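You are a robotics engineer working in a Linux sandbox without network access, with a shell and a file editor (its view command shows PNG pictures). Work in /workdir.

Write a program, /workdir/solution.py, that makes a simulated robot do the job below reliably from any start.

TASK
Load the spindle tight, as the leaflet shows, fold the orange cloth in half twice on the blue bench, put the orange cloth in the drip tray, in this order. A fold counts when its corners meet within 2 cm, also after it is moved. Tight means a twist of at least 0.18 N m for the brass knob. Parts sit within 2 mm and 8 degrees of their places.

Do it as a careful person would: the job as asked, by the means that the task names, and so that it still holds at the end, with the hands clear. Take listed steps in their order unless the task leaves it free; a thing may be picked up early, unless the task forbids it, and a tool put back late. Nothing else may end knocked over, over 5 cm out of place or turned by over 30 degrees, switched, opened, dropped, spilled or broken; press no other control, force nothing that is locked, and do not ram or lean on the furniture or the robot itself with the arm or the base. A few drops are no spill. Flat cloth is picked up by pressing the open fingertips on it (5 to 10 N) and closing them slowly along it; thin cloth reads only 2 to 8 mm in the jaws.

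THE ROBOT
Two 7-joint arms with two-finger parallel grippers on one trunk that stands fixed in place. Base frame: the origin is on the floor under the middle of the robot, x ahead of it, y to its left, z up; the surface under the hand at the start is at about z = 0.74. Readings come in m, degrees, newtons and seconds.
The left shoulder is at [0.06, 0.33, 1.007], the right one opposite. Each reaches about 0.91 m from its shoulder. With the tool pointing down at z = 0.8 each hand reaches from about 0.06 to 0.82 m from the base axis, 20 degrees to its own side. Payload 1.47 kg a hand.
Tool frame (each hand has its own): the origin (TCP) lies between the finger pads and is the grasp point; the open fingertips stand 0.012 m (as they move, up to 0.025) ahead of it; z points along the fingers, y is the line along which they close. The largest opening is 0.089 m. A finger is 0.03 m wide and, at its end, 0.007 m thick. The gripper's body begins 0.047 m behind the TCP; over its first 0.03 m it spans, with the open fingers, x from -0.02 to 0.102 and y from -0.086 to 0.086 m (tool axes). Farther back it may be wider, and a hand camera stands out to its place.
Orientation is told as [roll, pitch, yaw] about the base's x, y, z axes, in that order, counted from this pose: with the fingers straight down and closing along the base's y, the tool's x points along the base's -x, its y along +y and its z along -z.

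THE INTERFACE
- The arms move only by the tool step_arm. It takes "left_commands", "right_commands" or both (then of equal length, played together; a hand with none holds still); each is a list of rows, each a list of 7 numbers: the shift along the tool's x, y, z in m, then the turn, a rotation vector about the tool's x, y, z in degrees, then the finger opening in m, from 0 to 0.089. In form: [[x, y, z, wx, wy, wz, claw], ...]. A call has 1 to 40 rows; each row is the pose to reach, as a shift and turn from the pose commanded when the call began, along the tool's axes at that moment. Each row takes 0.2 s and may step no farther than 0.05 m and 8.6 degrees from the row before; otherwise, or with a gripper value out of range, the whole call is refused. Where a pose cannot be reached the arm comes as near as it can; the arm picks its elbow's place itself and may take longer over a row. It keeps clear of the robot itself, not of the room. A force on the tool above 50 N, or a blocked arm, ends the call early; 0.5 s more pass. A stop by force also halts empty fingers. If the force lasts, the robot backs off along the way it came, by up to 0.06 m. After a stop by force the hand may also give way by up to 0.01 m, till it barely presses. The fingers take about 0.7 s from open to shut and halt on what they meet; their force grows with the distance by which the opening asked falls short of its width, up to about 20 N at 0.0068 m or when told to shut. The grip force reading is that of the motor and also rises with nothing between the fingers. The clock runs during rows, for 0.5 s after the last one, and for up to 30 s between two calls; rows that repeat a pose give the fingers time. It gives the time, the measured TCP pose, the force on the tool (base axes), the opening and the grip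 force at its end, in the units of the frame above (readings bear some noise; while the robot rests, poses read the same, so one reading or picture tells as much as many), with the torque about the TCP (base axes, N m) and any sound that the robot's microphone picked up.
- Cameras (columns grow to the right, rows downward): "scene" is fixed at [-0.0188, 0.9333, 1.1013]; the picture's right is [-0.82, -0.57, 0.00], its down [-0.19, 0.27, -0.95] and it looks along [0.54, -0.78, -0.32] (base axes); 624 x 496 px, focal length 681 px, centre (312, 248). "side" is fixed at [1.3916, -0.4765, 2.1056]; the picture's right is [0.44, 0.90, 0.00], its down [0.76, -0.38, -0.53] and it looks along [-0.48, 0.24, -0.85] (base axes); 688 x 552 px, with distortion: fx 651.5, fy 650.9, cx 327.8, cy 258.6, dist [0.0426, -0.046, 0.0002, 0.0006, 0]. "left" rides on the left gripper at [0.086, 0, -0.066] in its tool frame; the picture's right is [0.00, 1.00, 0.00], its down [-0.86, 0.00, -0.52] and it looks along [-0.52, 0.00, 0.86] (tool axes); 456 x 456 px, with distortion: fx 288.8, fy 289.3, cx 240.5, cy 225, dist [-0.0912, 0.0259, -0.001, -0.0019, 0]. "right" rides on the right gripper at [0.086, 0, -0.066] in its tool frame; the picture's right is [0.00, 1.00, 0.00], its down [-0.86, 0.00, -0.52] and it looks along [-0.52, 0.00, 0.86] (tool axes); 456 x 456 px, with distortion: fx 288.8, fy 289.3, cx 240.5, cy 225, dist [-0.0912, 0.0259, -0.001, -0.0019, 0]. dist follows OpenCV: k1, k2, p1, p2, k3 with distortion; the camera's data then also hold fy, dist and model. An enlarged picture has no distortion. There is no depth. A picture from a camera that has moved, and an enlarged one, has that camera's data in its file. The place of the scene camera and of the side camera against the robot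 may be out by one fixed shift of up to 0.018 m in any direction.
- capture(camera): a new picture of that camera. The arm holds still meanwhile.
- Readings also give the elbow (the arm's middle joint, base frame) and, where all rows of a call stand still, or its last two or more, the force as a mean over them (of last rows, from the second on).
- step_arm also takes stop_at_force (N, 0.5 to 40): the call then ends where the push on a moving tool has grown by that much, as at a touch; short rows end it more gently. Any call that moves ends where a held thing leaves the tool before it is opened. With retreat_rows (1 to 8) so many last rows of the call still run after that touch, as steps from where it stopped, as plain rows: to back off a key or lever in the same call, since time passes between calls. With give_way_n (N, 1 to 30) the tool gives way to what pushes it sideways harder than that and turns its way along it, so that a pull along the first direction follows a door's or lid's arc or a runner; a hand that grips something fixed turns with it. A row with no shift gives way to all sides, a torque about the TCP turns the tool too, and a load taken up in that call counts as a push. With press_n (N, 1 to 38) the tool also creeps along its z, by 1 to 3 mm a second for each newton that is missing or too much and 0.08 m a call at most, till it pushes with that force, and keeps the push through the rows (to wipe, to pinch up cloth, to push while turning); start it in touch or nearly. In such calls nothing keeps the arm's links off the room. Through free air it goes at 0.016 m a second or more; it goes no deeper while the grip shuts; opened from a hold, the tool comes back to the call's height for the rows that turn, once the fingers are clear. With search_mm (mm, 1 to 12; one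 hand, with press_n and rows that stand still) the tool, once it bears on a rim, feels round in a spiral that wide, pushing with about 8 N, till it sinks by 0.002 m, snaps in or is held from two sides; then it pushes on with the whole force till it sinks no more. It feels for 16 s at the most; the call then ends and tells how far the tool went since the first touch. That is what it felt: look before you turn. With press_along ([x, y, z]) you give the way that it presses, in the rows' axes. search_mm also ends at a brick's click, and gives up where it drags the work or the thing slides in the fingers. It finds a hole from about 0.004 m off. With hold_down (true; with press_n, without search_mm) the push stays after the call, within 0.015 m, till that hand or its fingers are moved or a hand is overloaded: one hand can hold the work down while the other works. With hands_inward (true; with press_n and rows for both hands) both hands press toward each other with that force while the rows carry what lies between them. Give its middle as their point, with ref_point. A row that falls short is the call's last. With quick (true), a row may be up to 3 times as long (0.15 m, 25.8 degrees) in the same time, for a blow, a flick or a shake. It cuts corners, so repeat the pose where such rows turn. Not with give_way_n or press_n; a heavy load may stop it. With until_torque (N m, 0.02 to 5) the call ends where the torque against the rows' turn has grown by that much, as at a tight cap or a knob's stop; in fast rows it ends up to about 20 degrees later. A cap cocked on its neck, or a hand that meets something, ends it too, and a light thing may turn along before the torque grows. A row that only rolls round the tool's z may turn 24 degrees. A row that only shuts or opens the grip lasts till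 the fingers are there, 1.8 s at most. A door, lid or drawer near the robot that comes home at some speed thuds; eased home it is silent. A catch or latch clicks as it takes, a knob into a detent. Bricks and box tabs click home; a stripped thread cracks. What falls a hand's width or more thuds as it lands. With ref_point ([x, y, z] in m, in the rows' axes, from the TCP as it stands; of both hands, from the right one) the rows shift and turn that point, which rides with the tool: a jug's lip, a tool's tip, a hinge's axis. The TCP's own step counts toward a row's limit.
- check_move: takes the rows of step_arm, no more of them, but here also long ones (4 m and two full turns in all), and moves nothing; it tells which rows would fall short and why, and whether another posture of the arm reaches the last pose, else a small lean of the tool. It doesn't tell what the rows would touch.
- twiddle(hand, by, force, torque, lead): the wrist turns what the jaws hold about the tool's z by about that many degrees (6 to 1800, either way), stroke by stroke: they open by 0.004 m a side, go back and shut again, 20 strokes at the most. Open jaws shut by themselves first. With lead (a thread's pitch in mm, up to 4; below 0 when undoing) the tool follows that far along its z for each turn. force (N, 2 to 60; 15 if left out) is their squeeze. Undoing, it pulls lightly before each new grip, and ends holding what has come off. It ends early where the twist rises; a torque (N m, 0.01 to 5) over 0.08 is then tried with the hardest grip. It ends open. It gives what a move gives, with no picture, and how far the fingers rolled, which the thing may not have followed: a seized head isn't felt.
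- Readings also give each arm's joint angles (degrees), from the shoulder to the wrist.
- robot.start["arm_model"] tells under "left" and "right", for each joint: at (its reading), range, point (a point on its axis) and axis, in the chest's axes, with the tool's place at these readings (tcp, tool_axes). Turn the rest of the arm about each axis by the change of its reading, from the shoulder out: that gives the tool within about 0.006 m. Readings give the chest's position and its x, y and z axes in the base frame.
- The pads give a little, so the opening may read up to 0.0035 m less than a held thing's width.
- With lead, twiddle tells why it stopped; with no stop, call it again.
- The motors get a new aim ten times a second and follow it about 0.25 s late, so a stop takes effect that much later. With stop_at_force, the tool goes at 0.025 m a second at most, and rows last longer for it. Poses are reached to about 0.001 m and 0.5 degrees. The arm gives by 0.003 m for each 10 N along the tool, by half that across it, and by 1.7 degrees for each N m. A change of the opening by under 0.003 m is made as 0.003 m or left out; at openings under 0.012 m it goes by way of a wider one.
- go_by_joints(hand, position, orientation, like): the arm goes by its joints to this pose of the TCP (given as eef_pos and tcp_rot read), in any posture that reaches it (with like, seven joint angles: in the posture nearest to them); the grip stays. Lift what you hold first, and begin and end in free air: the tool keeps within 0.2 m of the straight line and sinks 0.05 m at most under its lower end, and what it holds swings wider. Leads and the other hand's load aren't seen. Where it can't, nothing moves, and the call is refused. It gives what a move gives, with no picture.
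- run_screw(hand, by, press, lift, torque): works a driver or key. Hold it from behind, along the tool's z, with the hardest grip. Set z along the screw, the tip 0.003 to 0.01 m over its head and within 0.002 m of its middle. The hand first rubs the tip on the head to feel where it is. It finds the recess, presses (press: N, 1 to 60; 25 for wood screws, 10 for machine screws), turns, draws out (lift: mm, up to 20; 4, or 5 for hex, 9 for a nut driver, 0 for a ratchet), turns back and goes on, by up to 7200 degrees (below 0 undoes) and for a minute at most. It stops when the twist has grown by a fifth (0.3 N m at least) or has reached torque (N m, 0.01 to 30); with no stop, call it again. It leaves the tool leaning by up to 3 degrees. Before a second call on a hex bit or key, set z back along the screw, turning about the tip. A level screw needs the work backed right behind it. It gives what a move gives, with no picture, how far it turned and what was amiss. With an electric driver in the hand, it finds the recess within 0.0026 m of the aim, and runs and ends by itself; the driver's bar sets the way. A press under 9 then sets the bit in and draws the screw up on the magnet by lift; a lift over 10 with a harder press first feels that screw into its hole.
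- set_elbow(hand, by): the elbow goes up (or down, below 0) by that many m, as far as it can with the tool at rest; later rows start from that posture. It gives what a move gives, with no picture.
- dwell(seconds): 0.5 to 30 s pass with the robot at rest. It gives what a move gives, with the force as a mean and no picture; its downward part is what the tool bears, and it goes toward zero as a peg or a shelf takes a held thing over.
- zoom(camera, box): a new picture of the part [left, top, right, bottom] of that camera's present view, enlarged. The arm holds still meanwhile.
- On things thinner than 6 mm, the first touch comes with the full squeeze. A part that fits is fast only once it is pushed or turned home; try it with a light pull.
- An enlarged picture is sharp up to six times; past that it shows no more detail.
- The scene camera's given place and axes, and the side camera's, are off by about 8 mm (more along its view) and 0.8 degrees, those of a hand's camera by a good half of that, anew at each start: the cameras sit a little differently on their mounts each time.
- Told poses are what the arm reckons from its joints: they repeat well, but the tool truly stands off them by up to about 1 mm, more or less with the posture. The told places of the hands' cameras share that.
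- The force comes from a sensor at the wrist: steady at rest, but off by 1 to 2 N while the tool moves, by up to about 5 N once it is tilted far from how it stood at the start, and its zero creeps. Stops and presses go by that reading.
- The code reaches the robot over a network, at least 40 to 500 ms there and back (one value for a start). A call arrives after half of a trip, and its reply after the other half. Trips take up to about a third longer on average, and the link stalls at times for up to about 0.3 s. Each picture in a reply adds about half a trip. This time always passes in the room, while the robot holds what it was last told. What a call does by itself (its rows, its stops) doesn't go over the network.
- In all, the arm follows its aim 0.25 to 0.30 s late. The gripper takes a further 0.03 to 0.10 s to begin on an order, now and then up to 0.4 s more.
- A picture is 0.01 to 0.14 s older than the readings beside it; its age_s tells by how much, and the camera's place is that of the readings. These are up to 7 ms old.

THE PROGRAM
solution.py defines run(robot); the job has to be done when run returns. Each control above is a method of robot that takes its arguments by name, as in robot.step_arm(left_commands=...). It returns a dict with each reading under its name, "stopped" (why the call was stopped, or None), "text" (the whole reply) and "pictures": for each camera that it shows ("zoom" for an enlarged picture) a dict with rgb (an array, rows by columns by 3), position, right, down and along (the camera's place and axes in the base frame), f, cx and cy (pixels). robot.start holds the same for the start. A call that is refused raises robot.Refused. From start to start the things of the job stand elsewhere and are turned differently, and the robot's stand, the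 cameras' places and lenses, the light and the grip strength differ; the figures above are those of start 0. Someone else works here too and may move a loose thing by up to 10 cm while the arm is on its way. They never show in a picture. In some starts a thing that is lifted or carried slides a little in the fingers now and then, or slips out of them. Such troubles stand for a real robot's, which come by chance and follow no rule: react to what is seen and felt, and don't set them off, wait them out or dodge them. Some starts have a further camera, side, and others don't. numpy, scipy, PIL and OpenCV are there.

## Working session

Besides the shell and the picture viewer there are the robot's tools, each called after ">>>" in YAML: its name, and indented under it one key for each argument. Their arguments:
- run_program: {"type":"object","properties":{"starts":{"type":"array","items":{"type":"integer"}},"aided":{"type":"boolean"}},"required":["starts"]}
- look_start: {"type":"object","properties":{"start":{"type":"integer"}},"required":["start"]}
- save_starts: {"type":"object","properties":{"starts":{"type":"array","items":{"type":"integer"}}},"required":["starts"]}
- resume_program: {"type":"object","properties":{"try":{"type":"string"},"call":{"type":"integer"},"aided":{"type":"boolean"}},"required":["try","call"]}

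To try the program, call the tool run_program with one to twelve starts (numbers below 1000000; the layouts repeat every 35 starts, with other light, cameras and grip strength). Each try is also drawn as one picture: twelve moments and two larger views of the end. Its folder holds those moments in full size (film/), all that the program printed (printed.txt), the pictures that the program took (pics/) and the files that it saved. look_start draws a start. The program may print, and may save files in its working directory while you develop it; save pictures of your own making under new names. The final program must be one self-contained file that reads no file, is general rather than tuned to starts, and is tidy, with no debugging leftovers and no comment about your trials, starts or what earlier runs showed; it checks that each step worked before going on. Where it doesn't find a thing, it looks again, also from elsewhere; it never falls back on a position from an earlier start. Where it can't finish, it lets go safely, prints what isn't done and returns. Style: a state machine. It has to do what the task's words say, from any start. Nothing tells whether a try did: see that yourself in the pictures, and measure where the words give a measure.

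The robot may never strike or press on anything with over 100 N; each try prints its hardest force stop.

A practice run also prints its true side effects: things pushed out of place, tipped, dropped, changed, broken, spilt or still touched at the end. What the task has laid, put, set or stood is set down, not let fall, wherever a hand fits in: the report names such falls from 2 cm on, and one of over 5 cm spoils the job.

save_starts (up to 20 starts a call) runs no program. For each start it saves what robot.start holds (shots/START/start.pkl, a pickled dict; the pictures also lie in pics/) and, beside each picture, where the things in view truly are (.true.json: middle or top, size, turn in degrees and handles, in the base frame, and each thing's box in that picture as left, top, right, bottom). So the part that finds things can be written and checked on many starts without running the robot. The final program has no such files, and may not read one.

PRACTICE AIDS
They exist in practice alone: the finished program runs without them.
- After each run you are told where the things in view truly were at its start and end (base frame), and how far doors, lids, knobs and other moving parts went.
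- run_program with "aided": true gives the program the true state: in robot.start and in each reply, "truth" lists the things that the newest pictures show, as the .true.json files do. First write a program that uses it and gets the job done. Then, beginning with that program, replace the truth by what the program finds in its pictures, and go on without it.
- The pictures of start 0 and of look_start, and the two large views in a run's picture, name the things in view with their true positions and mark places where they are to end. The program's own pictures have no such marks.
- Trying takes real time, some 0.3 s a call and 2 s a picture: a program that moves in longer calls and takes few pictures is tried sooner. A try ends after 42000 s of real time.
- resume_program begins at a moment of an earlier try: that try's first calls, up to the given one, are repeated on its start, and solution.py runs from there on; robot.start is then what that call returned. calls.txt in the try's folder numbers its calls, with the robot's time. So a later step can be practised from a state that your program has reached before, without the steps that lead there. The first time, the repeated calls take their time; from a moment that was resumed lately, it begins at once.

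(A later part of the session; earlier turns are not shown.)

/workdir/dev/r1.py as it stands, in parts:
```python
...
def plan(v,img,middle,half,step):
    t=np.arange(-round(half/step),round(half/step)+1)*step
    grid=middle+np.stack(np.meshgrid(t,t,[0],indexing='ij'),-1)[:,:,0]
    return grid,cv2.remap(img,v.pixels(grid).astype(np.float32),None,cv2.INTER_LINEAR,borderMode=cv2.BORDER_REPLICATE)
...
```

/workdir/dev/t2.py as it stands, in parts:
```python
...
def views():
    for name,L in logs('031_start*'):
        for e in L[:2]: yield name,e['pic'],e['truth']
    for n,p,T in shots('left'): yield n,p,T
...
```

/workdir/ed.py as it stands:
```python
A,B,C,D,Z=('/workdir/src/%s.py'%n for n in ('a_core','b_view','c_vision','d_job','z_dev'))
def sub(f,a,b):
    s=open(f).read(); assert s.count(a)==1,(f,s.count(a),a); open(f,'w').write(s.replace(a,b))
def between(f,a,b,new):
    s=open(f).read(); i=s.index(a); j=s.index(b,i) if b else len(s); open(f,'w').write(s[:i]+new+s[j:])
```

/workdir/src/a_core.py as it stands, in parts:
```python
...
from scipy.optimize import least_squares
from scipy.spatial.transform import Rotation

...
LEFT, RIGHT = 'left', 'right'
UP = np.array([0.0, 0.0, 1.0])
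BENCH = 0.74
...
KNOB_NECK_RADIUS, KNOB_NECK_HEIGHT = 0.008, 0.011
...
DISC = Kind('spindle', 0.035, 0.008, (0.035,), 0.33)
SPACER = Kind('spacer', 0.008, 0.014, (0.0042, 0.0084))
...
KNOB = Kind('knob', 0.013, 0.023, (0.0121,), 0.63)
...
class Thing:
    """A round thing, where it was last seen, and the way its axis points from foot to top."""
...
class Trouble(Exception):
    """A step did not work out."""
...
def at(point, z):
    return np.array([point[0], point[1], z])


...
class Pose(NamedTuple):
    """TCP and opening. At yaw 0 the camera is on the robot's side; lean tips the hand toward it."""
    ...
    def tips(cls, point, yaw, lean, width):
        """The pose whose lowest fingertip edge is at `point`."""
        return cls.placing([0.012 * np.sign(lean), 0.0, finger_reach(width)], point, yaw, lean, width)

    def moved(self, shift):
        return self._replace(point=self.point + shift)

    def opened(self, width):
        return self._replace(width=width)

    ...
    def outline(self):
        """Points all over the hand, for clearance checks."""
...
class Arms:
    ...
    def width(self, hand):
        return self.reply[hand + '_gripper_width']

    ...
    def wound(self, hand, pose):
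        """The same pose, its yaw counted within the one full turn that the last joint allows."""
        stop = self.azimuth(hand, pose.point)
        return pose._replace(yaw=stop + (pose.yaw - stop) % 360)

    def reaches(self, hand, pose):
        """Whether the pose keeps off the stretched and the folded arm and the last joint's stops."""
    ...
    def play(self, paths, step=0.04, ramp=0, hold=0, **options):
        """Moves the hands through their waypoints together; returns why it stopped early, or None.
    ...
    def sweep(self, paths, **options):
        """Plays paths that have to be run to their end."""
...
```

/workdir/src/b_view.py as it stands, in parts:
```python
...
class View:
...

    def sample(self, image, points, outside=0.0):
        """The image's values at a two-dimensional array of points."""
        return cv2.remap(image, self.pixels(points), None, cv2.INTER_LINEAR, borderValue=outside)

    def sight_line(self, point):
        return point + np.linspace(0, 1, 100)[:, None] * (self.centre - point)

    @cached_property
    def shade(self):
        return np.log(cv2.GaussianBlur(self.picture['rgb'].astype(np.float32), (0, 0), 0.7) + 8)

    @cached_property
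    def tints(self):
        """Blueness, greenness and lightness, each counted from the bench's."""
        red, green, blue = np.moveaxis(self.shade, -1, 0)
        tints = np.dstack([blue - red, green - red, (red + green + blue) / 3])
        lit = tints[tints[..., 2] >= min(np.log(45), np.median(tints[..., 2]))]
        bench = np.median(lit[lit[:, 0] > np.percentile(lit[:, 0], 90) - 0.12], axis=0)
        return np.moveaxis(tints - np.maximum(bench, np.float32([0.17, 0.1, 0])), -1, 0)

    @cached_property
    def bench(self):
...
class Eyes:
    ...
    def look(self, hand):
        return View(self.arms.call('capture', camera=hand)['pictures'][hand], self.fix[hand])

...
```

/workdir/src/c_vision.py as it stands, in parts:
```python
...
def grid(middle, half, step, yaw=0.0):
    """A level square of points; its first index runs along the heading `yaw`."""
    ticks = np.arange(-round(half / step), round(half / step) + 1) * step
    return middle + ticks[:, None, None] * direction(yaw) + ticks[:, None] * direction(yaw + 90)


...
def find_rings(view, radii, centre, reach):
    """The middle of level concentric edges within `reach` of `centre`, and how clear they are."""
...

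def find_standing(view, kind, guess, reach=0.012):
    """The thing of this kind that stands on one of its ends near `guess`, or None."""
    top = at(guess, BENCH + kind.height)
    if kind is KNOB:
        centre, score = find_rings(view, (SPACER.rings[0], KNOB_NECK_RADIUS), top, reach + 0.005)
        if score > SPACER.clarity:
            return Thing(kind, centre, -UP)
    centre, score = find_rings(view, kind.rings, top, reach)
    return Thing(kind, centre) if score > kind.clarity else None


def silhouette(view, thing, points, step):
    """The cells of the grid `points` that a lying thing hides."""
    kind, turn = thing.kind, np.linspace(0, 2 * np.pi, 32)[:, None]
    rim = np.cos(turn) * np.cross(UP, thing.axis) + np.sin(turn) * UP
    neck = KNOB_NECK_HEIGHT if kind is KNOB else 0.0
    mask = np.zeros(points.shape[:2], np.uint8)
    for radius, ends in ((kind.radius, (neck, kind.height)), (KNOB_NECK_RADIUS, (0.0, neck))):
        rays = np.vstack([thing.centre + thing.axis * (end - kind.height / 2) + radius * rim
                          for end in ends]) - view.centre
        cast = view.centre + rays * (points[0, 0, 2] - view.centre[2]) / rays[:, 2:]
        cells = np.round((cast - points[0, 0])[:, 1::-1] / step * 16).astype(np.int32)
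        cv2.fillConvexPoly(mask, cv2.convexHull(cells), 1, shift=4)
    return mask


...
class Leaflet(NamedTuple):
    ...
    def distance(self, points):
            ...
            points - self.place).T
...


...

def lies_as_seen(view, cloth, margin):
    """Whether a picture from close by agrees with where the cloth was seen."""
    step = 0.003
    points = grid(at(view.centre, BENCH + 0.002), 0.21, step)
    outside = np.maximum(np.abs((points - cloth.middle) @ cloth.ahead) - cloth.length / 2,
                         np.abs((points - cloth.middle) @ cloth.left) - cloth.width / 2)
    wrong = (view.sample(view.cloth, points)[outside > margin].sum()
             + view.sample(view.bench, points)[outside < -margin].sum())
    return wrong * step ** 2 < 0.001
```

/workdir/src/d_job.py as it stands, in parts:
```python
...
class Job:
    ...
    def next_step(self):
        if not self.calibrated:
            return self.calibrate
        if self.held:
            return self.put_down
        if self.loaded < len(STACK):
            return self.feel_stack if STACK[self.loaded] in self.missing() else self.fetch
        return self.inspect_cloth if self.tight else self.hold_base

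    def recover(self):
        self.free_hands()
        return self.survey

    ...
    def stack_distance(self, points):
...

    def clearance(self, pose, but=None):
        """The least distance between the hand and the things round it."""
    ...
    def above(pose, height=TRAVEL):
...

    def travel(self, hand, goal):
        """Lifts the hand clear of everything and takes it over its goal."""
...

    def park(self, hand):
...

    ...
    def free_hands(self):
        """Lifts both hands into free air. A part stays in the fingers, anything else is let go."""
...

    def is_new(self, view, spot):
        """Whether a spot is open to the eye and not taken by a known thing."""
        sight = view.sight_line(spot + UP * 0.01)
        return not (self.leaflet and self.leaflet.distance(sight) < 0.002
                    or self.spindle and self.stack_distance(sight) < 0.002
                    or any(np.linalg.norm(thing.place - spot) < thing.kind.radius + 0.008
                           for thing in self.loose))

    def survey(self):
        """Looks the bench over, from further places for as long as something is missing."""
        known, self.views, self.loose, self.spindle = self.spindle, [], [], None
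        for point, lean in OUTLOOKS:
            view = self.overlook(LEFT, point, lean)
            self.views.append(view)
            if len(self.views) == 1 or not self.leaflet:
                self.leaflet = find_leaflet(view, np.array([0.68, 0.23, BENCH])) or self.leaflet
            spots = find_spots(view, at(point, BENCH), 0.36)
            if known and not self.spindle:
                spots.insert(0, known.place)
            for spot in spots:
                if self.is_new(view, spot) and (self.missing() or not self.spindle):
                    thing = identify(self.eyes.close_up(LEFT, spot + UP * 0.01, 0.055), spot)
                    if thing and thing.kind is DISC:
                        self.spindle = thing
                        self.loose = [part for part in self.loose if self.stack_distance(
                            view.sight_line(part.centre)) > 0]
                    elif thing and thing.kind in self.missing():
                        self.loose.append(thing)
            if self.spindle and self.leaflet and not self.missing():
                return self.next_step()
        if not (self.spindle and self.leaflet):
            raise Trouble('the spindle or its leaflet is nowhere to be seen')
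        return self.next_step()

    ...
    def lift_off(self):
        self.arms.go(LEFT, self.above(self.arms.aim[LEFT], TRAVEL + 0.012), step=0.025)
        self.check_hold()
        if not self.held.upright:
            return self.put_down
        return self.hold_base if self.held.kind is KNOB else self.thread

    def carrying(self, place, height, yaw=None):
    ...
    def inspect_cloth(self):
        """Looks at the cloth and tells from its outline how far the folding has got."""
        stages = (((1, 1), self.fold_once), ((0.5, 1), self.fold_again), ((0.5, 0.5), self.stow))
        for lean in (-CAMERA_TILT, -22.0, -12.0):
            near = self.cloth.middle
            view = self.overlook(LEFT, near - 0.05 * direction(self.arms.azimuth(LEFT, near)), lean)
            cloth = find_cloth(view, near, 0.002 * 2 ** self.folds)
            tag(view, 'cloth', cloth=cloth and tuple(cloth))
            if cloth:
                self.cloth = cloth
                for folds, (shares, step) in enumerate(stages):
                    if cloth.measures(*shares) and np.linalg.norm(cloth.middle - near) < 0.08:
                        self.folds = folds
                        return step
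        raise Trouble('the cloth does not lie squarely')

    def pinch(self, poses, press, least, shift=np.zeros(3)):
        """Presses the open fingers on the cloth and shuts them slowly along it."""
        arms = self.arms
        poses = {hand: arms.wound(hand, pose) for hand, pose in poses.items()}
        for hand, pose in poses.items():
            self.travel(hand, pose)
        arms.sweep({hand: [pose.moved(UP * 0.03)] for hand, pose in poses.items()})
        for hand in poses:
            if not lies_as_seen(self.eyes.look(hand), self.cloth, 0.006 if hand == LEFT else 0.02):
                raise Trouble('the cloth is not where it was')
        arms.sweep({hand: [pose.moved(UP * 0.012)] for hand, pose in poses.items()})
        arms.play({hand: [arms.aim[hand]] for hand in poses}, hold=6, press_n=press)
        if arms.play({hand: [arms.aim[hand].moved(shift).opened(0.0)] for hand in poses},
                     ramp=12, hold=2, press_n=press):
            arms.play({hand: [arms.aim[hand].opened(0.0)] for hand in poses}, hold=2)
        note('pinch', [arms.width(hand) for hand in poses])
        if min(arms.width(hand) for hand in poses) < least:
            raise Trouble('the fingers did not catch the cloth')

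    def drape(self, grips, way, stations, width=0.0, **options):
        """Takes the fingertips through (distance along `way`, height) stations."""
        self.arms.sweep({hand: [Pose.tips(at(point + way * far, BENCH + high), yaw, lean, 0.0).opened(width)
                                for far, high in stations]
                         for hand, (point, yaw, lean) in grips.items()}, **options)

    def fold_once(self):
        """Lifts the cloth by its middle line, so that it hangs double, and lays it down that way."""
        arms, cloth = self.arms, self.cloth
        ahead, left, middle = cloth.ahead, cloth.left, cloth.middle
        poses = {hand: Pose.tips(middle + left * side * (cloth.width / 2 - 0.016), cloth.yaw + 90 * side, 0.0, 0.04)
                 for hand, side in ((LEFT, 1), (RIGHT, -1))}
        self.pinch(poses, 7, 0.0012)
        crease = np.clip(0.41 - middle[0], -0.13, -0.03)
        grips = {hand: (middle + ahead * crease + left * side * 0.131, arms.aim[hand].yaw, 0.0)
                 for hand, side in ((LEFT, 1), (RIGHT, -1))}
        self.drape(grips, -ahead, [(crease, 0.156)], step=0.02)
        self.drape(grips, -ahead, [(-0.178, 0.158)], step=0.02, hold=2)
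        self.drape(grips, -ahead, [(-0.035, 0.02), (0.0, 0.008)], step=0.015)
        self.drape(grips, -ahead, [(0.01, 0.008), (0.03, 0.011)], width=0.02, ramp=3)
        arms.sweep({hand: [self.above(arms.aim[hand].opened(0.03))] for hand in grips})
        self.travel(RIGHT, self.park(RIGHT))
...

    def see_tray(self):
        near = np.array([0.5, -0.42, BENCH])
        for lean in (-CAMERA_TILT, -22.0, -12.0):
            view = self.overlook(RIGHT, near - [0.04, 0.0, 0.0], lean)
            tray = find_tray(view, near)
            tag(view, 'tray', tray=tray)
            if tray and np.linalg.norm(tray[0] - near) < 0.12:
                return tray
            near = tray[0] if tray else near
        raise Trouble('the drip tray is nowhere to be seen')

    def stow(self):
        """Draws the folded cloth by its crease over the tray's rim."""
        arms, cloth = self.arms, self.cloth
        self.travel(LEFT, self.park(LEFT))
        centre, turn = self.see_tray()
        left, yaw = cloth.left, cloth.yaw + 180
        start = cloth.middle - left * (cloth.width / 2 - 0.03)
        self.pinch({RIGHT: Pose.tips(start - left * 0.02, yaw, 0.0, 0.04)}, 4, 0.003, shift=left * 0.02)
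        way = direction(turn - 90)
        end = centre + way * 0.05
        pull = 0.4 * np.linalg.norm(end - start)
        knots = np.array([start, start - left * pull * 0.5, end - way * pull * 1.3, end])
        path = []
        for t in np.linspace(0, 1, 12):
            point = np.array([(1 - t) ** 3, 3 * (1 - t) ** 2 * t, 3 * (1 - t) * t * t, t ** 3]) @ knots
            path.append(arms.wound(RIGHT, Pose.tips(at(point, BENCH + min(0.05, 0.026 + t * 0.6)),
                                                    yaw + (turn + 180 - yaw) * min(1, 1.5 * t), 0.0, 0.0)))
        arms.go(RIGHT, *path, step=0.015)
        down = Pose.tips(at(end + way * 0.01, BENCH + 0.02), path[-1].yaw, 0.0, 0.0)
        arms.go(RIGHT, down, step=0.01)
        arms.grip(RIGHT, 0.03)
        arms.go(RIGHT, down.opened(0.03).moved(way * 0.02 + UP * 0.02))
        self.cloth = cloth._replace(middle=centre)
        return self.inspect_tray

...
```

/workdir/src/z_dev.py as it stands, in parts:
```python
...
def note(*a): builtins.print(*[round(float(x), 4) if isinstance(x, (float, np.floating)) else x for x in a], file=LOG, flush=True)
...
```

```bash
cd /workdir && python3 - <<'E'
from ed import *
sub(B,'''    @cached_property
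    def clutter(self):''','''    @cached_property
    def brass(self):
        blue, green, _ = self.tints
        return ((blue < -0.55) & (green > -0.42)).astype(np.float32)

    @cached_property
    def clutter(self):''')
between(C,'def find_standing(','def silhouette(','''def find_standing(view, kind, guess, reach=0.012):
    """The thing of this kind that stands on one of its ends near `guess`, or None."""
    def is_brass(centre):
        return view.sample(view.brass, grid(centre, 0.008, 0.0005)).mean() > 0.2

    top = at(guess, BENCH + kind.height)
    if kind is KNOB:
        neck, score = find_rings(view, (SPACER.rings[0], KNOB_NECK_RADIUS), top, reach + 0.005)
        if score > SPACER.clarity:
            return Thing(kind, neck, -UP) if is_brass(neck) else None
    centre, score = find_rings(view, kind.rings, top, reach)
    if score > kind.clarity and (kind in (DISC, KNOB) or not is_brass(centre)):
        return Thing(kind, centre)
    return None


''')
between(C,'def lies_as_seen(',None,'''def cloth_has_moved(before, now, margin):
    """Whether the cloth's edges differ by more than `margin` between two views."""
    step = 0.003
    points = grid(at(now.centre, BENCH + 0.002), 0.21, step)
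    block = np.ones((2 * round(margin / step) + 1,) * 2, np.uint8)
    changed = sum((cv2.erode(before.sample(was, points), block) * now.sample(has, points)).sum()
                  for was, has in ((before.bench, now.cloth), (before.cloth, now.bench)))
    note('changed cm2', changed * step ** 2 * 1e4) if changed > 10 else None
    return changed * step ** 2 > 0.001
''')
between(D,'    def is_new(self','    def survey(self','''    def is_new(self, view, spot):
        """Whether a spot is open to the eye and not taken by a known thing."""
        sight = view.sight_line(spot + UP * 0.01)
        return not (cdist(sight[:85], self.arms.aim[LEFT].outline()).min() < 0.009
                    or self.leaflet and self.leaflet.distance(sight) < 0.002
                    or self.spindle and self.stack_distance(sight) < 0.002
                    or any(np.linalg.norm(thing.place - spot) < thing.kind.radius + 0.008
                           for thing in self.loose))

''')
sub(A,'from scipy.spatial.transform','from scipy.spatial.distance import cdist\nfrom scipy.spatial.transform')
sub(D,'''        self.free_hands()
        return self.survey''','''        self.free_hands()
        return self.inspect_cloth if self.tight else self.survey''')
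sub(D,"        return self.inspect_cloth if self.tight else self.hold_base\n","        return self.hold_base\n")
sub(D,'''            if cloth:
                self.cloth = cloth
''','''            if cloth:
                self.cloth, self.views = cloth, [view]
''')
between(D,'    def pinch(self','    def see_tray(self','''    def pinch(self, poses, press, least, shift=np.zeros(3)):
        """Presses the open fingers on the cloth and shuts them slowly along it."""
        arms = self.arms
        for hand, pose in poses.items():
            self.travel(hand, pose)
        arms.sweep({hand: [pose.moved(UP * 0.03)] for hand, pose in poses.items()})
        for hand in poses:
            if cloth_has_moved(self.views[0], self.eyes.look(hand), 0.006 if hand == LEFT else 0.015):
                raise Trouble('the cloth is not where it was')
        arms.sweep({hand: [pose.moved(UP * 0.012)] for hand, pose in poses.items()})
        arms.play({hand: [arms.aim[hand]] for hand in poses}, hold=6, press_n=press)
        if arms.play({hand: [arms.aim[hand].moved(shift).opened(0.0)] for hand in poses},
                     ramp=12, hold=2, press_n=press):
            arms.play({hand: [arms.aim[hand].opened(0.0)] for hand in poses}, hold=2)
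        note('pinch', [arms.width(hand) for hand in poses])
        if min(arms.width(hand) for hand in poses) < least:
            arms.play({hand: [arms.aim[hand].moved(-shift).opened(pose.width)] for hand, pose in poses.items()},
                      ramp=8, hold=2, press_n=press)
            raise Trouble('the fingers did not catch the cloth')

    def drape(self, grips, way, stations, width=0.0, **options):
        """Takes the hands through (distance along `way`, height) stations, counted from `grips`."""
        self.arms.sweep({hand: [pose.moved(way * far + UP * high).opened(width) for far, high in stations]
                         for hand, pose in grips.items()}, **options)

    def fold_once(self):
        """Lifts the cloth by its middle line, so that it hangs double, and lays it down that way."""
        arms, cloth = self.arms, self.cloth
        sides = {LEFT: 1, RIGHT: -1}
        grips = {hand: arms.wound(hand, Pose.tips(cloth.middle + cloth.left * side * (cloth.width / 2 - 0.018),
                                                  cloth.yaw + 90 * side, 0.0, 0.04))
                 for hand, side in sides.items()}
        self.pinch(grips, 7, 0.0012)
        way, crease = -cloth.ahead, np.clip(cloth.middle[0] - 0.41, 0.03, 0.13)
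        grips = {hand: grips[hand].moved(way * crease + cloth.left * side * 0.002) for hand, side in sides.items()}
        self.drape(grips, way, [(-crease, 0.156)], step=0.02)
        self.drape(grips, way, [(-0.178, 0.158)], step=0.02, hold=2)
        self.drape(grips, way, [(-0.035, 0.02), (0.0, 0.008)], step=0.015)
        self.drape(grips, way, [(0.01, 0.008), (0.03, 0.011)], width=0.02, ramp=3)
        arms.sweep({hand: [self.above(arms.aim[hand].opened(0.03))] for hand in grips})
        self.travel(RIGHT, self.park(RIGHT))
        self.cloth = cloth._replace(middle=cloth.middle + way * (crease - 0.05))
        return self.inspect_cloth

    def fold_again(self):
        """The same across the strip. The far hand pinches at the open edge to catch both layers."""
        def feasibility(plan):
            poses = [(hand, pose.moved(way * far + UP * high)) for hand, pose in plan[0].items()
                     for far, high in ((0.0, 0.0), (plan[1] - 0.14, 0.16), (plan[1] + 0.075, 0.15))]
            return sum(arms.reaches(hand, pose) and self.clearance(pose) > 0.01 for hand, pose in poses)

        arms, cloth, way = self.arms, self.cloth, -self.cloth.left
        edge = cloth.middle + cloth.ahead * (cloth.length / 2 - 0.004)
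        poses = (Pose.tips(edge - cloth.ahead * 0.143, cloth.yaw, 18.0, 0.04),
                 Pose.tips(edge, cloth.yaw + 180, 18.0, 0.04))
        roles = [{hand: arms.wound(hand, pose) for hand, pose in zip(hands, poses)}
                 for hands in ((LEFT, RIGHT), (RIGHT, LEFT))]
        grips, shift = max(product(roles, (0.0, 0.03, 0.06)), key=feasibility)
        note('plan', list(grips), shift, feasibility((grips, shift)))
        self.pinch(grips, 5, 0.003)
        self.drape(grips, way, [(0.0, 0.16)], step=0.02)
        grips = {hand: pose.moved(way * shift) for hand, pose in grips.items()}
        self.drape(grips, way, [(-0.14, 0.16)], step=0.02, hold=3)
        self.drape(grips, way, [(-0.12, 0.135), (-0.066, 0.12), (-0.006, 0.06), (0.035, 0.015)], step=0.012)
        self.drape(grips, way, [(0.035, 0.015)], width=0.022, hold=1)
        self.drape(grips, way, [(0.065, 0.025), (0.075, 0.15)], width=0.022, step=0.015)
        self.travel(RIGHT, self.park(RIGHT))
        self.cloth = cloth._replace(middle=cloth.middle + way * (shift - 0.025))
        return self.inspect_cloth

''')
sub(D,"self.pinch({RIGHT: Pose.tips(start - left * 0.02, yaw, 0.0, 0.04)}, 4, 0.003, shift=left * 0.02)","self.pinch({RIGHT: arms.wound(RIGHT, Pose.tips(start - left * 0.02, yaw, 0.0, 0.04))}, 4, 0.003, left * 0.02)")
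E
./bld a_core b_view c_vision d_job z_dev; for s in 13 6; do ./mk2 $s | tail -12 | cut -c1-150; done
```

```text
fix [2.8, -2.3, 5.7] [ 0.21 -0.17  0.12]
survey seen 2 views 7 missing [] maxerr 1 
fetch thread fetch thread fetch thread fetch thread fetch thread fetch thread fetch hold_ba start_k screw_d knob top 0.0
inspect cloth [0.549 0.045] yaw 4 size [299.0, 288.7]
cloth [0.548 0.045] yaw 4 size [299.6, 288.6]
fold_on inspect cloth [0.46  0.045] yaw 4 size [151.2, 288.0]
fold_ag plan ['right', 'left'] 0.0 6
inspect cloth [0.459 0.085] yaw 4 size [150.2, 144.8]
stow inspect cloth [ 0.546 -0.311] yaw 8 size [148.1, 153.8]
in tray 0.0797
PRINT The spindle is loaded tight and the folded cloth lies in the drip tray.
seats [0.0, 0.0, 0.0, -0.0, 0.0, 0.0] spot errs [0.0, 0.3] time 240 pics 68
fix [2.8, -2.3, 5.6] [ 0.2  -0.17  0.12]
survey seen 5 views 7 missing [] maxerr 1 
fetch thread fetch thread fetch thread fetch thread   spot err 120 spindle [2.5, 2.2]
fetch thread fetch thread fetch hold_ba start_k screw_d knob top 0.0
inspect cloth [ 0.419 -0.07 ] yaw 4 size [299.9, 288.4]
fold_on inspect cloth [ 0.46 -0.07] yaw 4 size [151.3, 288.0]
fold_ag plan ['left', 'right'] 0.0 6
inspect cloth [ 0.46 -0.03] yaw 5 size [150.2, 144.6]
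stow inspect cloth [ 0.504 -0.363] yaw 4 size [148.2, 153.8]
in tray 0.0791
PRINT The spindle is loaded tight and the folded cloth lies in the drip tray.
seats [0.0, 0.0, 0.0, -0.0, 0.0, 0.0] spot errs [0.1, 3.3] time 250 pics 75
```

>>> run_program:
  starts: [0,3,4,5,6,13]
  aided: true

```text
start 0: the program ran to its end; ended at 732 s after 381 calls; force stops 0; side effects: none; picture: runs/036_start0/film.png
truly, at the start (base frame, m): dipping spindle middle [0.558, 0.13, 0.795], turned -176.0 degrees; white spacer middle [0.641, 0.12, 0.747], turned -160.0 degrees; large stator middle [0.415, 0.253, 0.75], turned 59.0 degrees; white spacer middle [0.626, 0.206, 0.747], turned 55.0 degrees; medium stator middle [0.47, 0.134, 0.748], turned 82.0 degrees; white spacer middle [0.566, 0.404, 0.747], turned -103.0 degrees; small stator middle [0.426, 0.331, 0.747], turned -12.0 degrees; brass knob middle [0.355, 0.401, 0.751], turned -77.0 degrees; orange cloth middle [0.455, -0.135, 0.741], its own corners [[0.314, 0.017, 0.741], [0.299, -0.271, 0.741], [0.596, -0.287, 0.741], [0.608, -0.003, 0.741]], 100% lying open; blue bench top [0.6, -0.1, 0.74], turned -90.0 degrees; drip tray top [0.495, -0.453, 0.744], turned -82.0 degrees; leaflet middle [0.816, 0.261, 0.873], turned -89.0 degrees; drip tray middle [0.495, -0.453, 0.75], turned -82.0 degrees
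truly, at the end (base frame, m): dipping spindle middle [0.563, 0.134, 0.795], turned -177.0 degrees; white spacer middle [0.563, 0.134, 0.755], turned -162.0 degrees; large stator middle [0.563, 0.135, 0.772], turned 57.0 degrees; white spacer middle [0.563, 0.134, 0.789], turned 51.0 degrees; medium stator middle [0.563, 0.134, 0.804], turned 79.0 degrees; white spacer middle [0.563, 0.134, 0.82], turned -103.0 degrees; small stator middle [0.563, 0.134, 0.834], turned -3.0 degrees; brass knob middle [0.563, 0.134, 0.853], turned -78.0 degrees; orange cloth middle [0.483, -0.44, 0.749], its own corners [[0.496, -0.338, 0.763], [0.49, -0.34, 0.762], [0.568, -0.382, 0.745], [0.555, -0.378, 0.746]], 31% lying open; blue bench top [0.6, -0.1, 0.74], turned -90.0 degrees; drip tray top [0.495, -0.453, 0.744], turned -82.0 degrees; drip tray middle [0.495, -0.453, 0.75], turned -82.0 degrees

start 3: the program ran to its end; ended at 682 s after 344 calls; force stops 0; side effects: none; picture: runs/036_start3/film.png
truly, at the start (base frame, m): dipping spindle middle [0.623, 0.326, 0.795], turned 17.0 degrees; white spacer middle [0.523, 0.258, 0.747], turned 48.0 degrees; large stator middle [0.515, 0.104, 0.75], turned -142.0 degrees; white spacer middle [0.349, 0.195, 0.747], turned 46.0 degrees; medium stator middle [0.409, 0.251, 0.748], turned 1.0 degrees; white spacer middle [0.414, 0.085, 0.747], turned 76.0 degrees; small stator middle [0.57, 0.214, 0.747], turned 6.0 degrees; brass knob middle [0.467, 0.399, 0.751], turned 154.0 degrees; orange cloth middle [0.488, -0.132, 0.741], its own corners [[0.328, 0.0, 0.741], [0.351, -0.287, 0.741], [0.648, -0.264, 0.741], [0.622, 0.018, 0.741]], 100% lying open; blue bench top [0.6, -0.1, 0.74], turned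 -90.0 degrees; drip tray top [0.526, -0.445, 0.744], turned -99.0 degrees; leaflet middle [0.791, 0.192, 0.873], turned -90.0 degrees; drip tray middle [0.526, -0.445, 0.75], turned -99.0 degrees
truly, at the end (base frame, m): dipping spindle middle [0.627, 0.327, 0.795], turned 18.0 degrees; white spacer middle [0.627, 0.327, 0.755], turned 11.0 degrees; large stator middle [0.627, 0.327, 0.772], turned -140.0 degrees; white spacer middle [0.627, 0.327, 0.789], turned 48.0 degrees; medium stator middle [0.627, 0.327, 0.804], turned -2.0 degrees; white spacer middle [0.627, 0.327, 0.82], turned 76.0 degrees; small stator middle [0.628, 0.326, 0.834], turned 7.0 degrees; brass knob middle [0.627, 0.327, 0.853], turned -112.0 degrees; orange cloth middle [0.463, -0.109, 0.744], its own corners [[0.529, -0.031, 0.743], [0.523, -0.035, 0.741], [0.528, -0.046, 0.741], [0.527, -0.035, 0.745]], 27% lying open; blue bench top [0.6, -0.1, 0.74], turned -90.0 degrees; drip tray top [0.526, -0.445, 0.744], turned -99.0 degrees; drip tray middle [0.526, -0.445, 0.75], turned -99.0 degrees

start 4: the program ran to its end; ended at 685 s after 295 calls; force stops 0; side effects: none; picture: runs/036_start4/film.png
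truly, at the start (base frame, m): dipping spindle middle [0.346, 0.17, 0.795], turned 110.0 degrees; white spacer middle [0.237, 0.098, 0.747], turned -141.0 degrees; large stator middle [0.476, 0.113, 0.75], turned -16.0 degrees; white spacer middle [0.404, 0.028, 0.747], turned -97.0 degrees; medium stator middle [0.463, 0.275, 0.748], turned -55.0 degrees; white spacer middle [0.546, 0.055, 0.747], turned -29.0 degrees; small stator middle [0.283, 0.263, 0.747], turned -148.0 degrees; brass knob middle [0.47, 0.214, 0.751], turned 57.0 degrees; orange cloth middle [0.379, -0.179, 0.741], its own corners [[0.224, -0.042, 0.741], [0.237, -0.33, 0.741], [0.535, -0.317, 0.741], [0.518, -0.033, 0.741]], 100% lying open; blue bench top [0.55, -0.15, 0.74], turned -90.0 degrees; drip tray top [0.429, -0.536, 0.744], turned -71.0 degrees; leaflet middle [0.738, 0.141, 0.873], turned -87.0 degrees; drip tray middle [0.429, -0.536, 0.75], turned -71.0 degrees
truly, at the end (base frame, m): dipping spindle middle [0.349, 0.175, 0.795], turned 110.0 degrees; white spacer middle [0.349, 0.175, 0.755], turned -141.0 degrees; large stator middle [0.349, 0.175, 0.772], turned -17.0 degrees; white spacer middle [0.349, 0.175, 0.789], turned -96.0 degrees; medium stator middle [0.349, 0.175, 0.804], turned -55.0 degrees; white spacer middle [0.349, 0.175, 0.82], turned -6.0 degrees; small stator middle [0.349, 0.175, 0.834], turned -148.0 degrees; brass knob middle [0.349, 0.175, 0.853], turned 5.0 degrees; orange cloth middle [0.439, -0.545, 0.747], its own corners [[0.484, -0.455, 0.748], [0.482, -0.456, 0.746], [0.486, -0.463, 0.745], [0.483, -0.46, 0.75]], 27% lying open; blue bench top [0.55, -0.15, 0.74], turned -90.0 degrees; drip tray top [0.429, -0.536, 0.744], turned -71.0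 degrees; drip tray middle [0.429, -0.536, 0.75], turned -71.0 degrees

start 5: the program ran to its end; ended at 543 s after 274 calls; force stops 0; side effects: none; picture: runs/036_start5/film.png
truly, at the start (base frame, m): dipping spindle middle [0.577, 0.259, 0.795], turned 7.0 degrees; white spacer middle [0.473, 0.278, 0.747], turned 150.0 degrees; large stator middle [0.429, 0.468, 0.75], turned 31.0 degrees; white spacer middle [0.363, 0.306, 0.747], turned -1.0 degrees; medium stator middle [0.432, 0.383, 0.748], turned 133.0 degrees; white spacer middle [0.358, 0.399, 0.747], turned -119.0 degrees; small stator middle [0.407, 0.241, 0.747], turned -174.0 degrees; brass knob middle [0.492, 0.223, 0.751], turned 26.0 degrees; orange cloth middle [0.503, 0.008, 0.741], its own corners [[0.334, 0.128, 0.741], [0.379, -0.157, 0.741], [0.673, -0.111, 0.741], [0.625, 0.168, 0.741]], 100% lying open; blue bench top [0.6, 0.05, 0.74], turned -90.0 degrees; drip tray top [0.492, -0.326, 0.744], turned -83.0 degrees; drip tray middle [0.492, -0.326, 0.75], turned -83.0 degrees; leaflet middle [0.758, 0.318, 0.873], turned -94.0 degrees
truly, at the end (base frame, m): dipping spindle middle [0.582, 0.264, 0.795], turned 8.0 degrees; white spacer middle [0.582, 0.265, 0.755], turned 149.0 degrees; large stator middle [0.582, 0.265, 0.772], turned 31.0 degrees; white spacer middle [0.582, 0.264, 0.789], turned -1.0 degrees; medium stator middle [0.582, 0.264, 0.804], turned 134.0 degrees; white spacer middle [0.582, 0.264, 0.82], turned -118.0 degrees; small stator middle [0.582, 0.264, 0.834], turned -171.0 degrees; brass knob middle [0.582, 0.264, 0.853], turned -15.0 degrees; orange cloth middle [0.494, -0.326, 0.747], its own corners [[0.552, -0.243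, 0.748], [0.547, -0.243, 0.747], [0.552, -0.251, 0.745], [0.551, -0.248, 0.75]], 26% lying open; blue bench top [0.6, 0.05, 0.74], turned -90.0 degrees; drip tray top [0.492, -0.326, 0.744], turned -83.0 degrees; drip tray middle [0.492, -0.326, 0.75], turned -83.0 degrees

start 6: the program ran to its end; ended at 652 s after 316 calls; force stops 0; side effects: none; picture: runs/036_start6/film.png
truly, at the start (base frame, m): dipping spindle middle [0.567, 0.241, 0.795], turned -108.0 degrees; white spacer middle [0.503, 0.314, 0.747], turned -100.0 degrees; large stator middle [0.381, 0.223, 0.75], turned 113.0 degrees; white spacer middle [0.552, 0.124, 0.747], turned 135.0 degrees; medium stator middle [0.253, 0.236, 0.748], turned 24.0 degrees; white spacer middle [0.386, 0.381, 0.747], turned 119.0 degrees; small stator middle [0.315, 0.12, 0.747], turned -103.0 degrees; brass knob middle [0.239, 0.103, 0.751], turned -131.0 degrees; orange cloth middle [0.42, -0.07, 0.741], its own corners [[0.285, 0.087, 0.741], [0.259, -0.2, 0.741], [0.555, -0.228, 0.741], [0.578, 0.056, 0.741]], 100% lying open; blue bench top [0.55, -0.05, 0.74], turned -90.0 degrees; drip tray top [0.507, -0.365, 0.744], turned -86.0 degrees; drip tray middle [0.507, -0.365, 0.75], turned -86.0 degrees; leaflet middle [0.754, 0.255, 0.873], turned -97.0 degrees
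truly, at the end (base frame, m): dipping spindle middle [0.569, 0.249, 0.795], turned -112.0 degrees; white spacer middle [0.57, 0.249, 0.755], turned -105.0 degrees; large stator middle [0.569, 0.249, 0.772], turned 107.0 degrees; white spacer middle [0.57, 0.249, 0.789], turned 130.0 degrees; medium stator middle [0.569, 0.249, 0.804], turned 19.0 degrees; white spacer middle [0.57, 0.249, 0.82], turned 125.0 degrees; small stator middle [0.569, 0.249, 0.834], turned -113.0 degrees; brass knob middle [0.569, 0.249, 0.853], turned -63.0 degrees; orange cloth middle [0.51, -0.366, 0.748], its own corners [[0.575, -0.29, 0.748], [0.572, -0.29, 0.746], [0.575, -0.298, 0.745], [0.574, -0.295, 0.75]], 26% lying open; blue bench top [0.55, -0.05, 0.74], turned -90.0 degrees; drip tray top [0.507, -0.365, 0.744], turned -86.0 degrees; drip tray middle [0.507, -0.365, 0.75], turned -86.0 degrees

start 13: the program ran to its end; ended at 657 s after 323 calls; force stops 0; side effects: none; picture: runs/036_start13/film.png
truly, at the start (base frame, m): dipping spindle middle [0.447, 0.276, 0.795], turned 151.0 degrees; white spacer middle [0.467, 0.374, 0.747], turned -138.0 degrees; large stator middle [0.618, 0.401, 0.75], turned -42.0 degrees; white spacer middle [0.349, 0.121, 0.747], turned -111.0 degrees; medium stator middle [0.41, 0.485, 0.748], turned 115.0 degrees; white spacer middle [0.63, 0.31, 0.747], turned 86.0 degrees; small stator middle [0.372, 0.392, 0.747], turned 37.0 degrees; brass knob middle [0.614, 0.508, 0.751], turned -74.0 degrees; orange cloth middle [0.549, 0.045, 0.741], its own corners [[0.439, 0.221, 0.741], [0.37, -0.06, 0.741], [0.66, -0.13, 0.741], [0.724, 0.146, 0.741]], 100% lying open; blue bench top [0.65, 0.05, 0.74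], turned -90.0 degrees; drip tray top [0.55, -0.312, 0.744], turned -82.0 degrees; leaflet middle [0.855, 0.347, 0.873], turned -97.0 degrees; drip tray middle [0.55, -0.312, 0.75], turned -82.0 degrees
truly, at the end (base frame, m): dipping spindle middle [0.451, 0.283, 0.795], turned 147.0 degrees; white spacer middle [0.451, 0.283, 0.755], turned -153.0 degrees; large stator middle [0.452, 0.283, 0.772], turned -48.0 degrees; white spacer middle [0.451, 0.283, 0.789], turned -116.0 degrees; medium stator middle [0.451, 0.283, 0.804], turned 108.0 degrees; white spacer middle [0.451, 0.283, 0.82], turned 86.0 degrees; small stator middle [0.451, 0.283, 0.834], turned 25.0 degrees; brass knob middle [0.451, 0.283, 0.853], turned -37.0 degrees; orange cloth middle [0.466, 0.066, 0.741], its own corners [[0.57, 0.192, 0.741], [0.494, -0.095, 0.741], [0.493, -0.096, 0.743], [0.569, 0.186, 0.743]], 52% lying open; blue bench top [0.65, 0.05, 0.74], turned -90.0 degrees; drip tray top [0.55, -0.312, 0.744], turned -82.0 degrees; drip tray middle [0.55, -0.312, 0.75], turned -82.0 degrees
```

```bash
cd /workdir && cat > l2 <<'E'
#!/bin/bash
cd /workdir; ./lg $1 "twiddle|seen . views . missing \[\] maxerr [0-9]\$|it sank|misfit [01]\.|far 41|fix |knob top -?0.000|tray \[|sound|held thing left the tool; the|spindle is loaded tight and${2:+|$2}" | sed 's/^ *//; s/the left tool went since the first touch: //; s/\[\([0-9]*\)\][a-z_]* /\1 /; s/, /,/g' | cut -c1-130
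E
chmod +x l2; ./l2 036
```

```text
## 0
82   spot err 87 spacer [60.3,-2.4]
PRINT fetch: the spacer is not where it was
259 pinch [0.0036,0.0036]
273 cloth [ 0.456 -0.137] yaw -5 size [148.5,298.5] own [[68,151],[71,-147],[70,-147],[69,144]] near 7 far 297
275 plan ['left','right'] 0.0 6
pinch [0.0041,0.0024]
PRINT fold_again: the fingers did not catch the cloth
289 cloth [ 0.456 -0.135] yaw -5 size [148.1,292.7] own [[70,148],[73,-144],[72,-145],[71,139]] near 9 far 293
291 plan ['left','right'] 0.0 6
pinch [0.0041,0.0024]
PRINT fold_again: the fingers did not catch the cloth
305 cloth [ 0.455 -0.137] yaw -4 size [148.0,296.2] own [[66,152],[72,-145],[72,-145],[71,138]] near 15 far 297
307 plan ['left','right'] 0.0 6
pinch [0.0041,0.0043]
321 cloth [ 0.452 -0.108] yaw -7 size [162.3,171.3] own [[13,100],[-1,79],[82,46],[67,64]] near 26 far 89
cloth [ 0.453 -0.109] yaw 0 size [159.0,174.0] own [[24,99],[8,79],[86,37],[73,56]] near 26 far 89
cloth [ 0.45  -0.107] yaw -7 size [167.1,168.4] own [[14,100],[1,78],[84,46],[68,64]] near 26 far 89
327 changed cm2 9.2848
pinch [0.0024]
PRINT stow: the fingers did not catch the cloth
342 cloth [ 0.454 -0.087] yaw -6 size [161.5,170.7] own [[16,100],[2,79],[84,46],[68,58]] near 26 far 89
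344 changed cm2 6.763
pinch [0.0024]
PRINT stow: the fingers did not catch the cloth
359 cloth [ 0.456 -0.067] yaw -6 size [162.3,170.8] own [[17,100],[2,79],[84,47],[68,59]] near 25 far 88
361 changed cm2 6.9327
pinch [0.0065]
374 cloth [ 0.484 -0.436] yaw 2 size [161.1,173.6] own [[16,97],[10,96],[86,50],[73,55]] near 14 far 90
in tray 0.1098
376 PRINT Not done: the cloth is not folded twice.
seats [-1.0,-0.1,-0.4,-0.1,-0.7,-0.9] spot errs [0.8,60.3] time 731.9 pics 98
## 3
57   search 65 []
121   search 131 ['[-0.0001,0.0001,-0.0011]']
206 knob top -0.0014
230 pinch [0.0024,0.0024]
244 cloth [ 0.462 -0.133] yaw 3 size [150.0,299.2] own [[69,150],[72,-147],[73,-147],[71,143]] near 8 far 298
246 plan ['left','right'] 0.0 6
pinch [0.0036,0.0052]
260 cloth [ 0.46  -0.109] yaw 3 size [151.3,152.6] own [[72,74],[66,71],[71,59],[70,70]] near 12 far 15
262 PRINT stow: the drip tray is nowhere to be seen
274 cloth [ 0.46  -0.108] yaw 3 size [150.2,151.4] own [[73,73],[67,69],[71,58],[71,69]] near 12 far 15
276 PRINT stow: the drip tray is nowhere to be seen
288 cloth [ 0.46  -0.108] yaw 5 size [149.5,152.7] own [[76,71],[69,67],[73,56],[73,67]] near 12 far 15
290 PRINT stow: the drip tray is nowhere to be seen
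302 cloth [ 0.46  -0.108] yaw 4 size [149.4,151.4] own [[74,72],[68,69],[72,57],[72,68]] near 12 far 15
304 PRINT stow: the drip tray is nowhere to be seen
316 cloth [ 0.46  -0.108] yaw 4 size [149.4,151.5] own [[74,72],[68,68],[72,57],[72,68]] near 12 far 15
318 PRINT stow: the drip tray is nowhere to be seen
330 cloth [ 0.46  -0.108] yaw 5 size [149.6,152.2] own [[75,71],[69,68],[73,56],[73,67]] near 12 far 15
332 PRINT stow: the drip tray is nowhere to be seen
339 PRINT Not done: the cloth is not in the drip tray.
seats [-0.5,-0.1,-0.9,-1.7,-0.5,-0.6] spot errs [0.7,1.4] time 681.8 pics 87
## 4
132   spot err 137 spacer [-70.6,-55.8]
PRINT fetch: the spacer is not where it was
223 knob top 0.0
246 pinch [0.0023,0.0023]
260 cloth [ 0.403 -0.176] yaw 5 size [149.9,299.2] own [[70,152],[71,-147],[72,-147],[70,145]] near 7 far 298
262 plan ['left','right'] 0.0 6
pinch [0.0036,0.0052]
276 cloth [ 0.404 -0.152] yaw 5 size [150.7,153.1] own [[73,75],[67,72],[70,61],[71,69]] near 9 far 14
278 pinch [0.0065]
293 cloth [ 0.441 -0.552] yaw 18 size [149.0,150.5] own [[71,79],[69,79],[71,71],[69,75]] near 7 far 9
in tray 0.0885
seats [-0.1,-0.1,0.0,-0.0,-0.3,-0.2] spot errs [0.6,90.0] time 684.3 pics 83
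## 5
57   search 66 ['[-0.0013,0.0,-0.0761]']
119   spot err 128 spindle [0.3,2.5]
138   spot err 142 spindle [0.1,2.2]
227 pinch [0.0023,0.0023]
241 cloth [0.459 0.003] yaw 8 size [149.5,299.1] own [[68,151],[69,-148],[71,-146],[68,144]] near 7 far 299
243 plan ['left','right'] 0.06 6
pinch [0.0034,0.0061]
257 cloth [ 0.465 -0.031] yaw 7 size [152.9,153.1] own [[70,77],[62,74],[68,61],[69,71]] near 11 far 16
259 changed cm2 2.1535
pinch [0.0057]
272 cloth [ 0.491 -0.326] yaw 9 size [150.9,150.7] own [[74,71],[69,72],[73,64],[72,67]] near 6 far 10
in tray 0.081
seats [-0.1,-0.1,0.0,-0.1,-0.2,0.1] spot errs [1.0,2.5] time 542.6 pics 68
## 6
69   search 77 ['[-0.0009,0.0,-0.075]']
91   search 100 ['[-0.0025,0.0018,-0.0621]']
PRINT release: the left arm fell short
176   spot err 180 spindle [1.8,-1.0]
269 pinch [0.0036,0.0027]
283 cloth [ 0.446 -0.072] yaw -5 size [150.7,299.5] own [[68,150],[69,-148],[70,-148],[68,144]] near 6 far 298
285 plan ['left','right'] 0.0 6
pinch [0.004,0.0053]
299 cloth [ 0.449 -0.048] yaw -6 size [151.6,153.2] own [[70,75],[65,70],[70,60],[71,69]] near 10 far 15
301 pinch [0.0063]
314 cloth [ 0.508 -0.363] yaw 2 size [147.6,146.1] own [[70,71],[67,71],[69,63],[68,66]] near 6 far 9
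in tray 0.0778
seats [-0.7,-0.5,0.0,-0.3,-1.3,-0.6] spot errs [1.0,2.0] time 651.3 pics 83
## 13
56 PRINT thread: the spacer has left the fingers
68 seen 6 views 6 missing ['spacer'] maxerr 1
123   search 131 ['[-0.0008,0.0002,-0.0661]']
255 pinch [0.0026,0.0026]
269 cloth [0.464 0.067] yaw -15 size [149.6,299.3] own [[69,149],[72,-148],[71,-149],[70,143]] near 6 far 298
271 plan ['right','left'] 0.0 6
PRINT fold_again: the right arm fell short
278 cloth [0.463 0.067] yaw -15 size [149.2,298.0] own [[70,149],[72,-148],[71,-149],[71,143]] near 6 far 298
280 plan ['right','left'] 0.0 6
PRINT fold_again: the right arm fell short
287 cloth [0.463 0.067] yaw -15 size [149.0,298.0] own [[70,149],[72,-148],[71,-149],[71,143]] near 6 far 298
289 plan ['right','left'] 0.0 6
PRINT fold_again: the right arm fell short
296 cloth [0.463 0.067] yaw -15 size [149.1,297.8] own [[70,149],[72,-148],[71,-149],[71,143]] near 6 far 298
298 plan ['right','left'] 0.0 6
PRINT fold_again: the right arm fell short
305 cloth [0.463 0.067] yaw -15 size [149.0,298.0] own [[70,149],[72,-148],[71,-149],[71,143]] near 6 far 298
307 plan ['right','left'] 0.0 6
PRINT fold_again: the right arm fell short
314 cloth [0.463 0.066] yaw -15 size [148.9,298.0] own [[70,149],[72,-148],[71,-149],[70,143]] near 6 far 298
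316 plan ['right','left'] 0.0 6
PRINT fold_again: the right arm fell short
318 PRINT Not done: the cloth is not folded twice; the cloth is not in the drip tray.
seats [0.1,-0.7,-0.5,-0.8,-0.4] spot errs [0.9,2.0] time 656.5 pics 81
```

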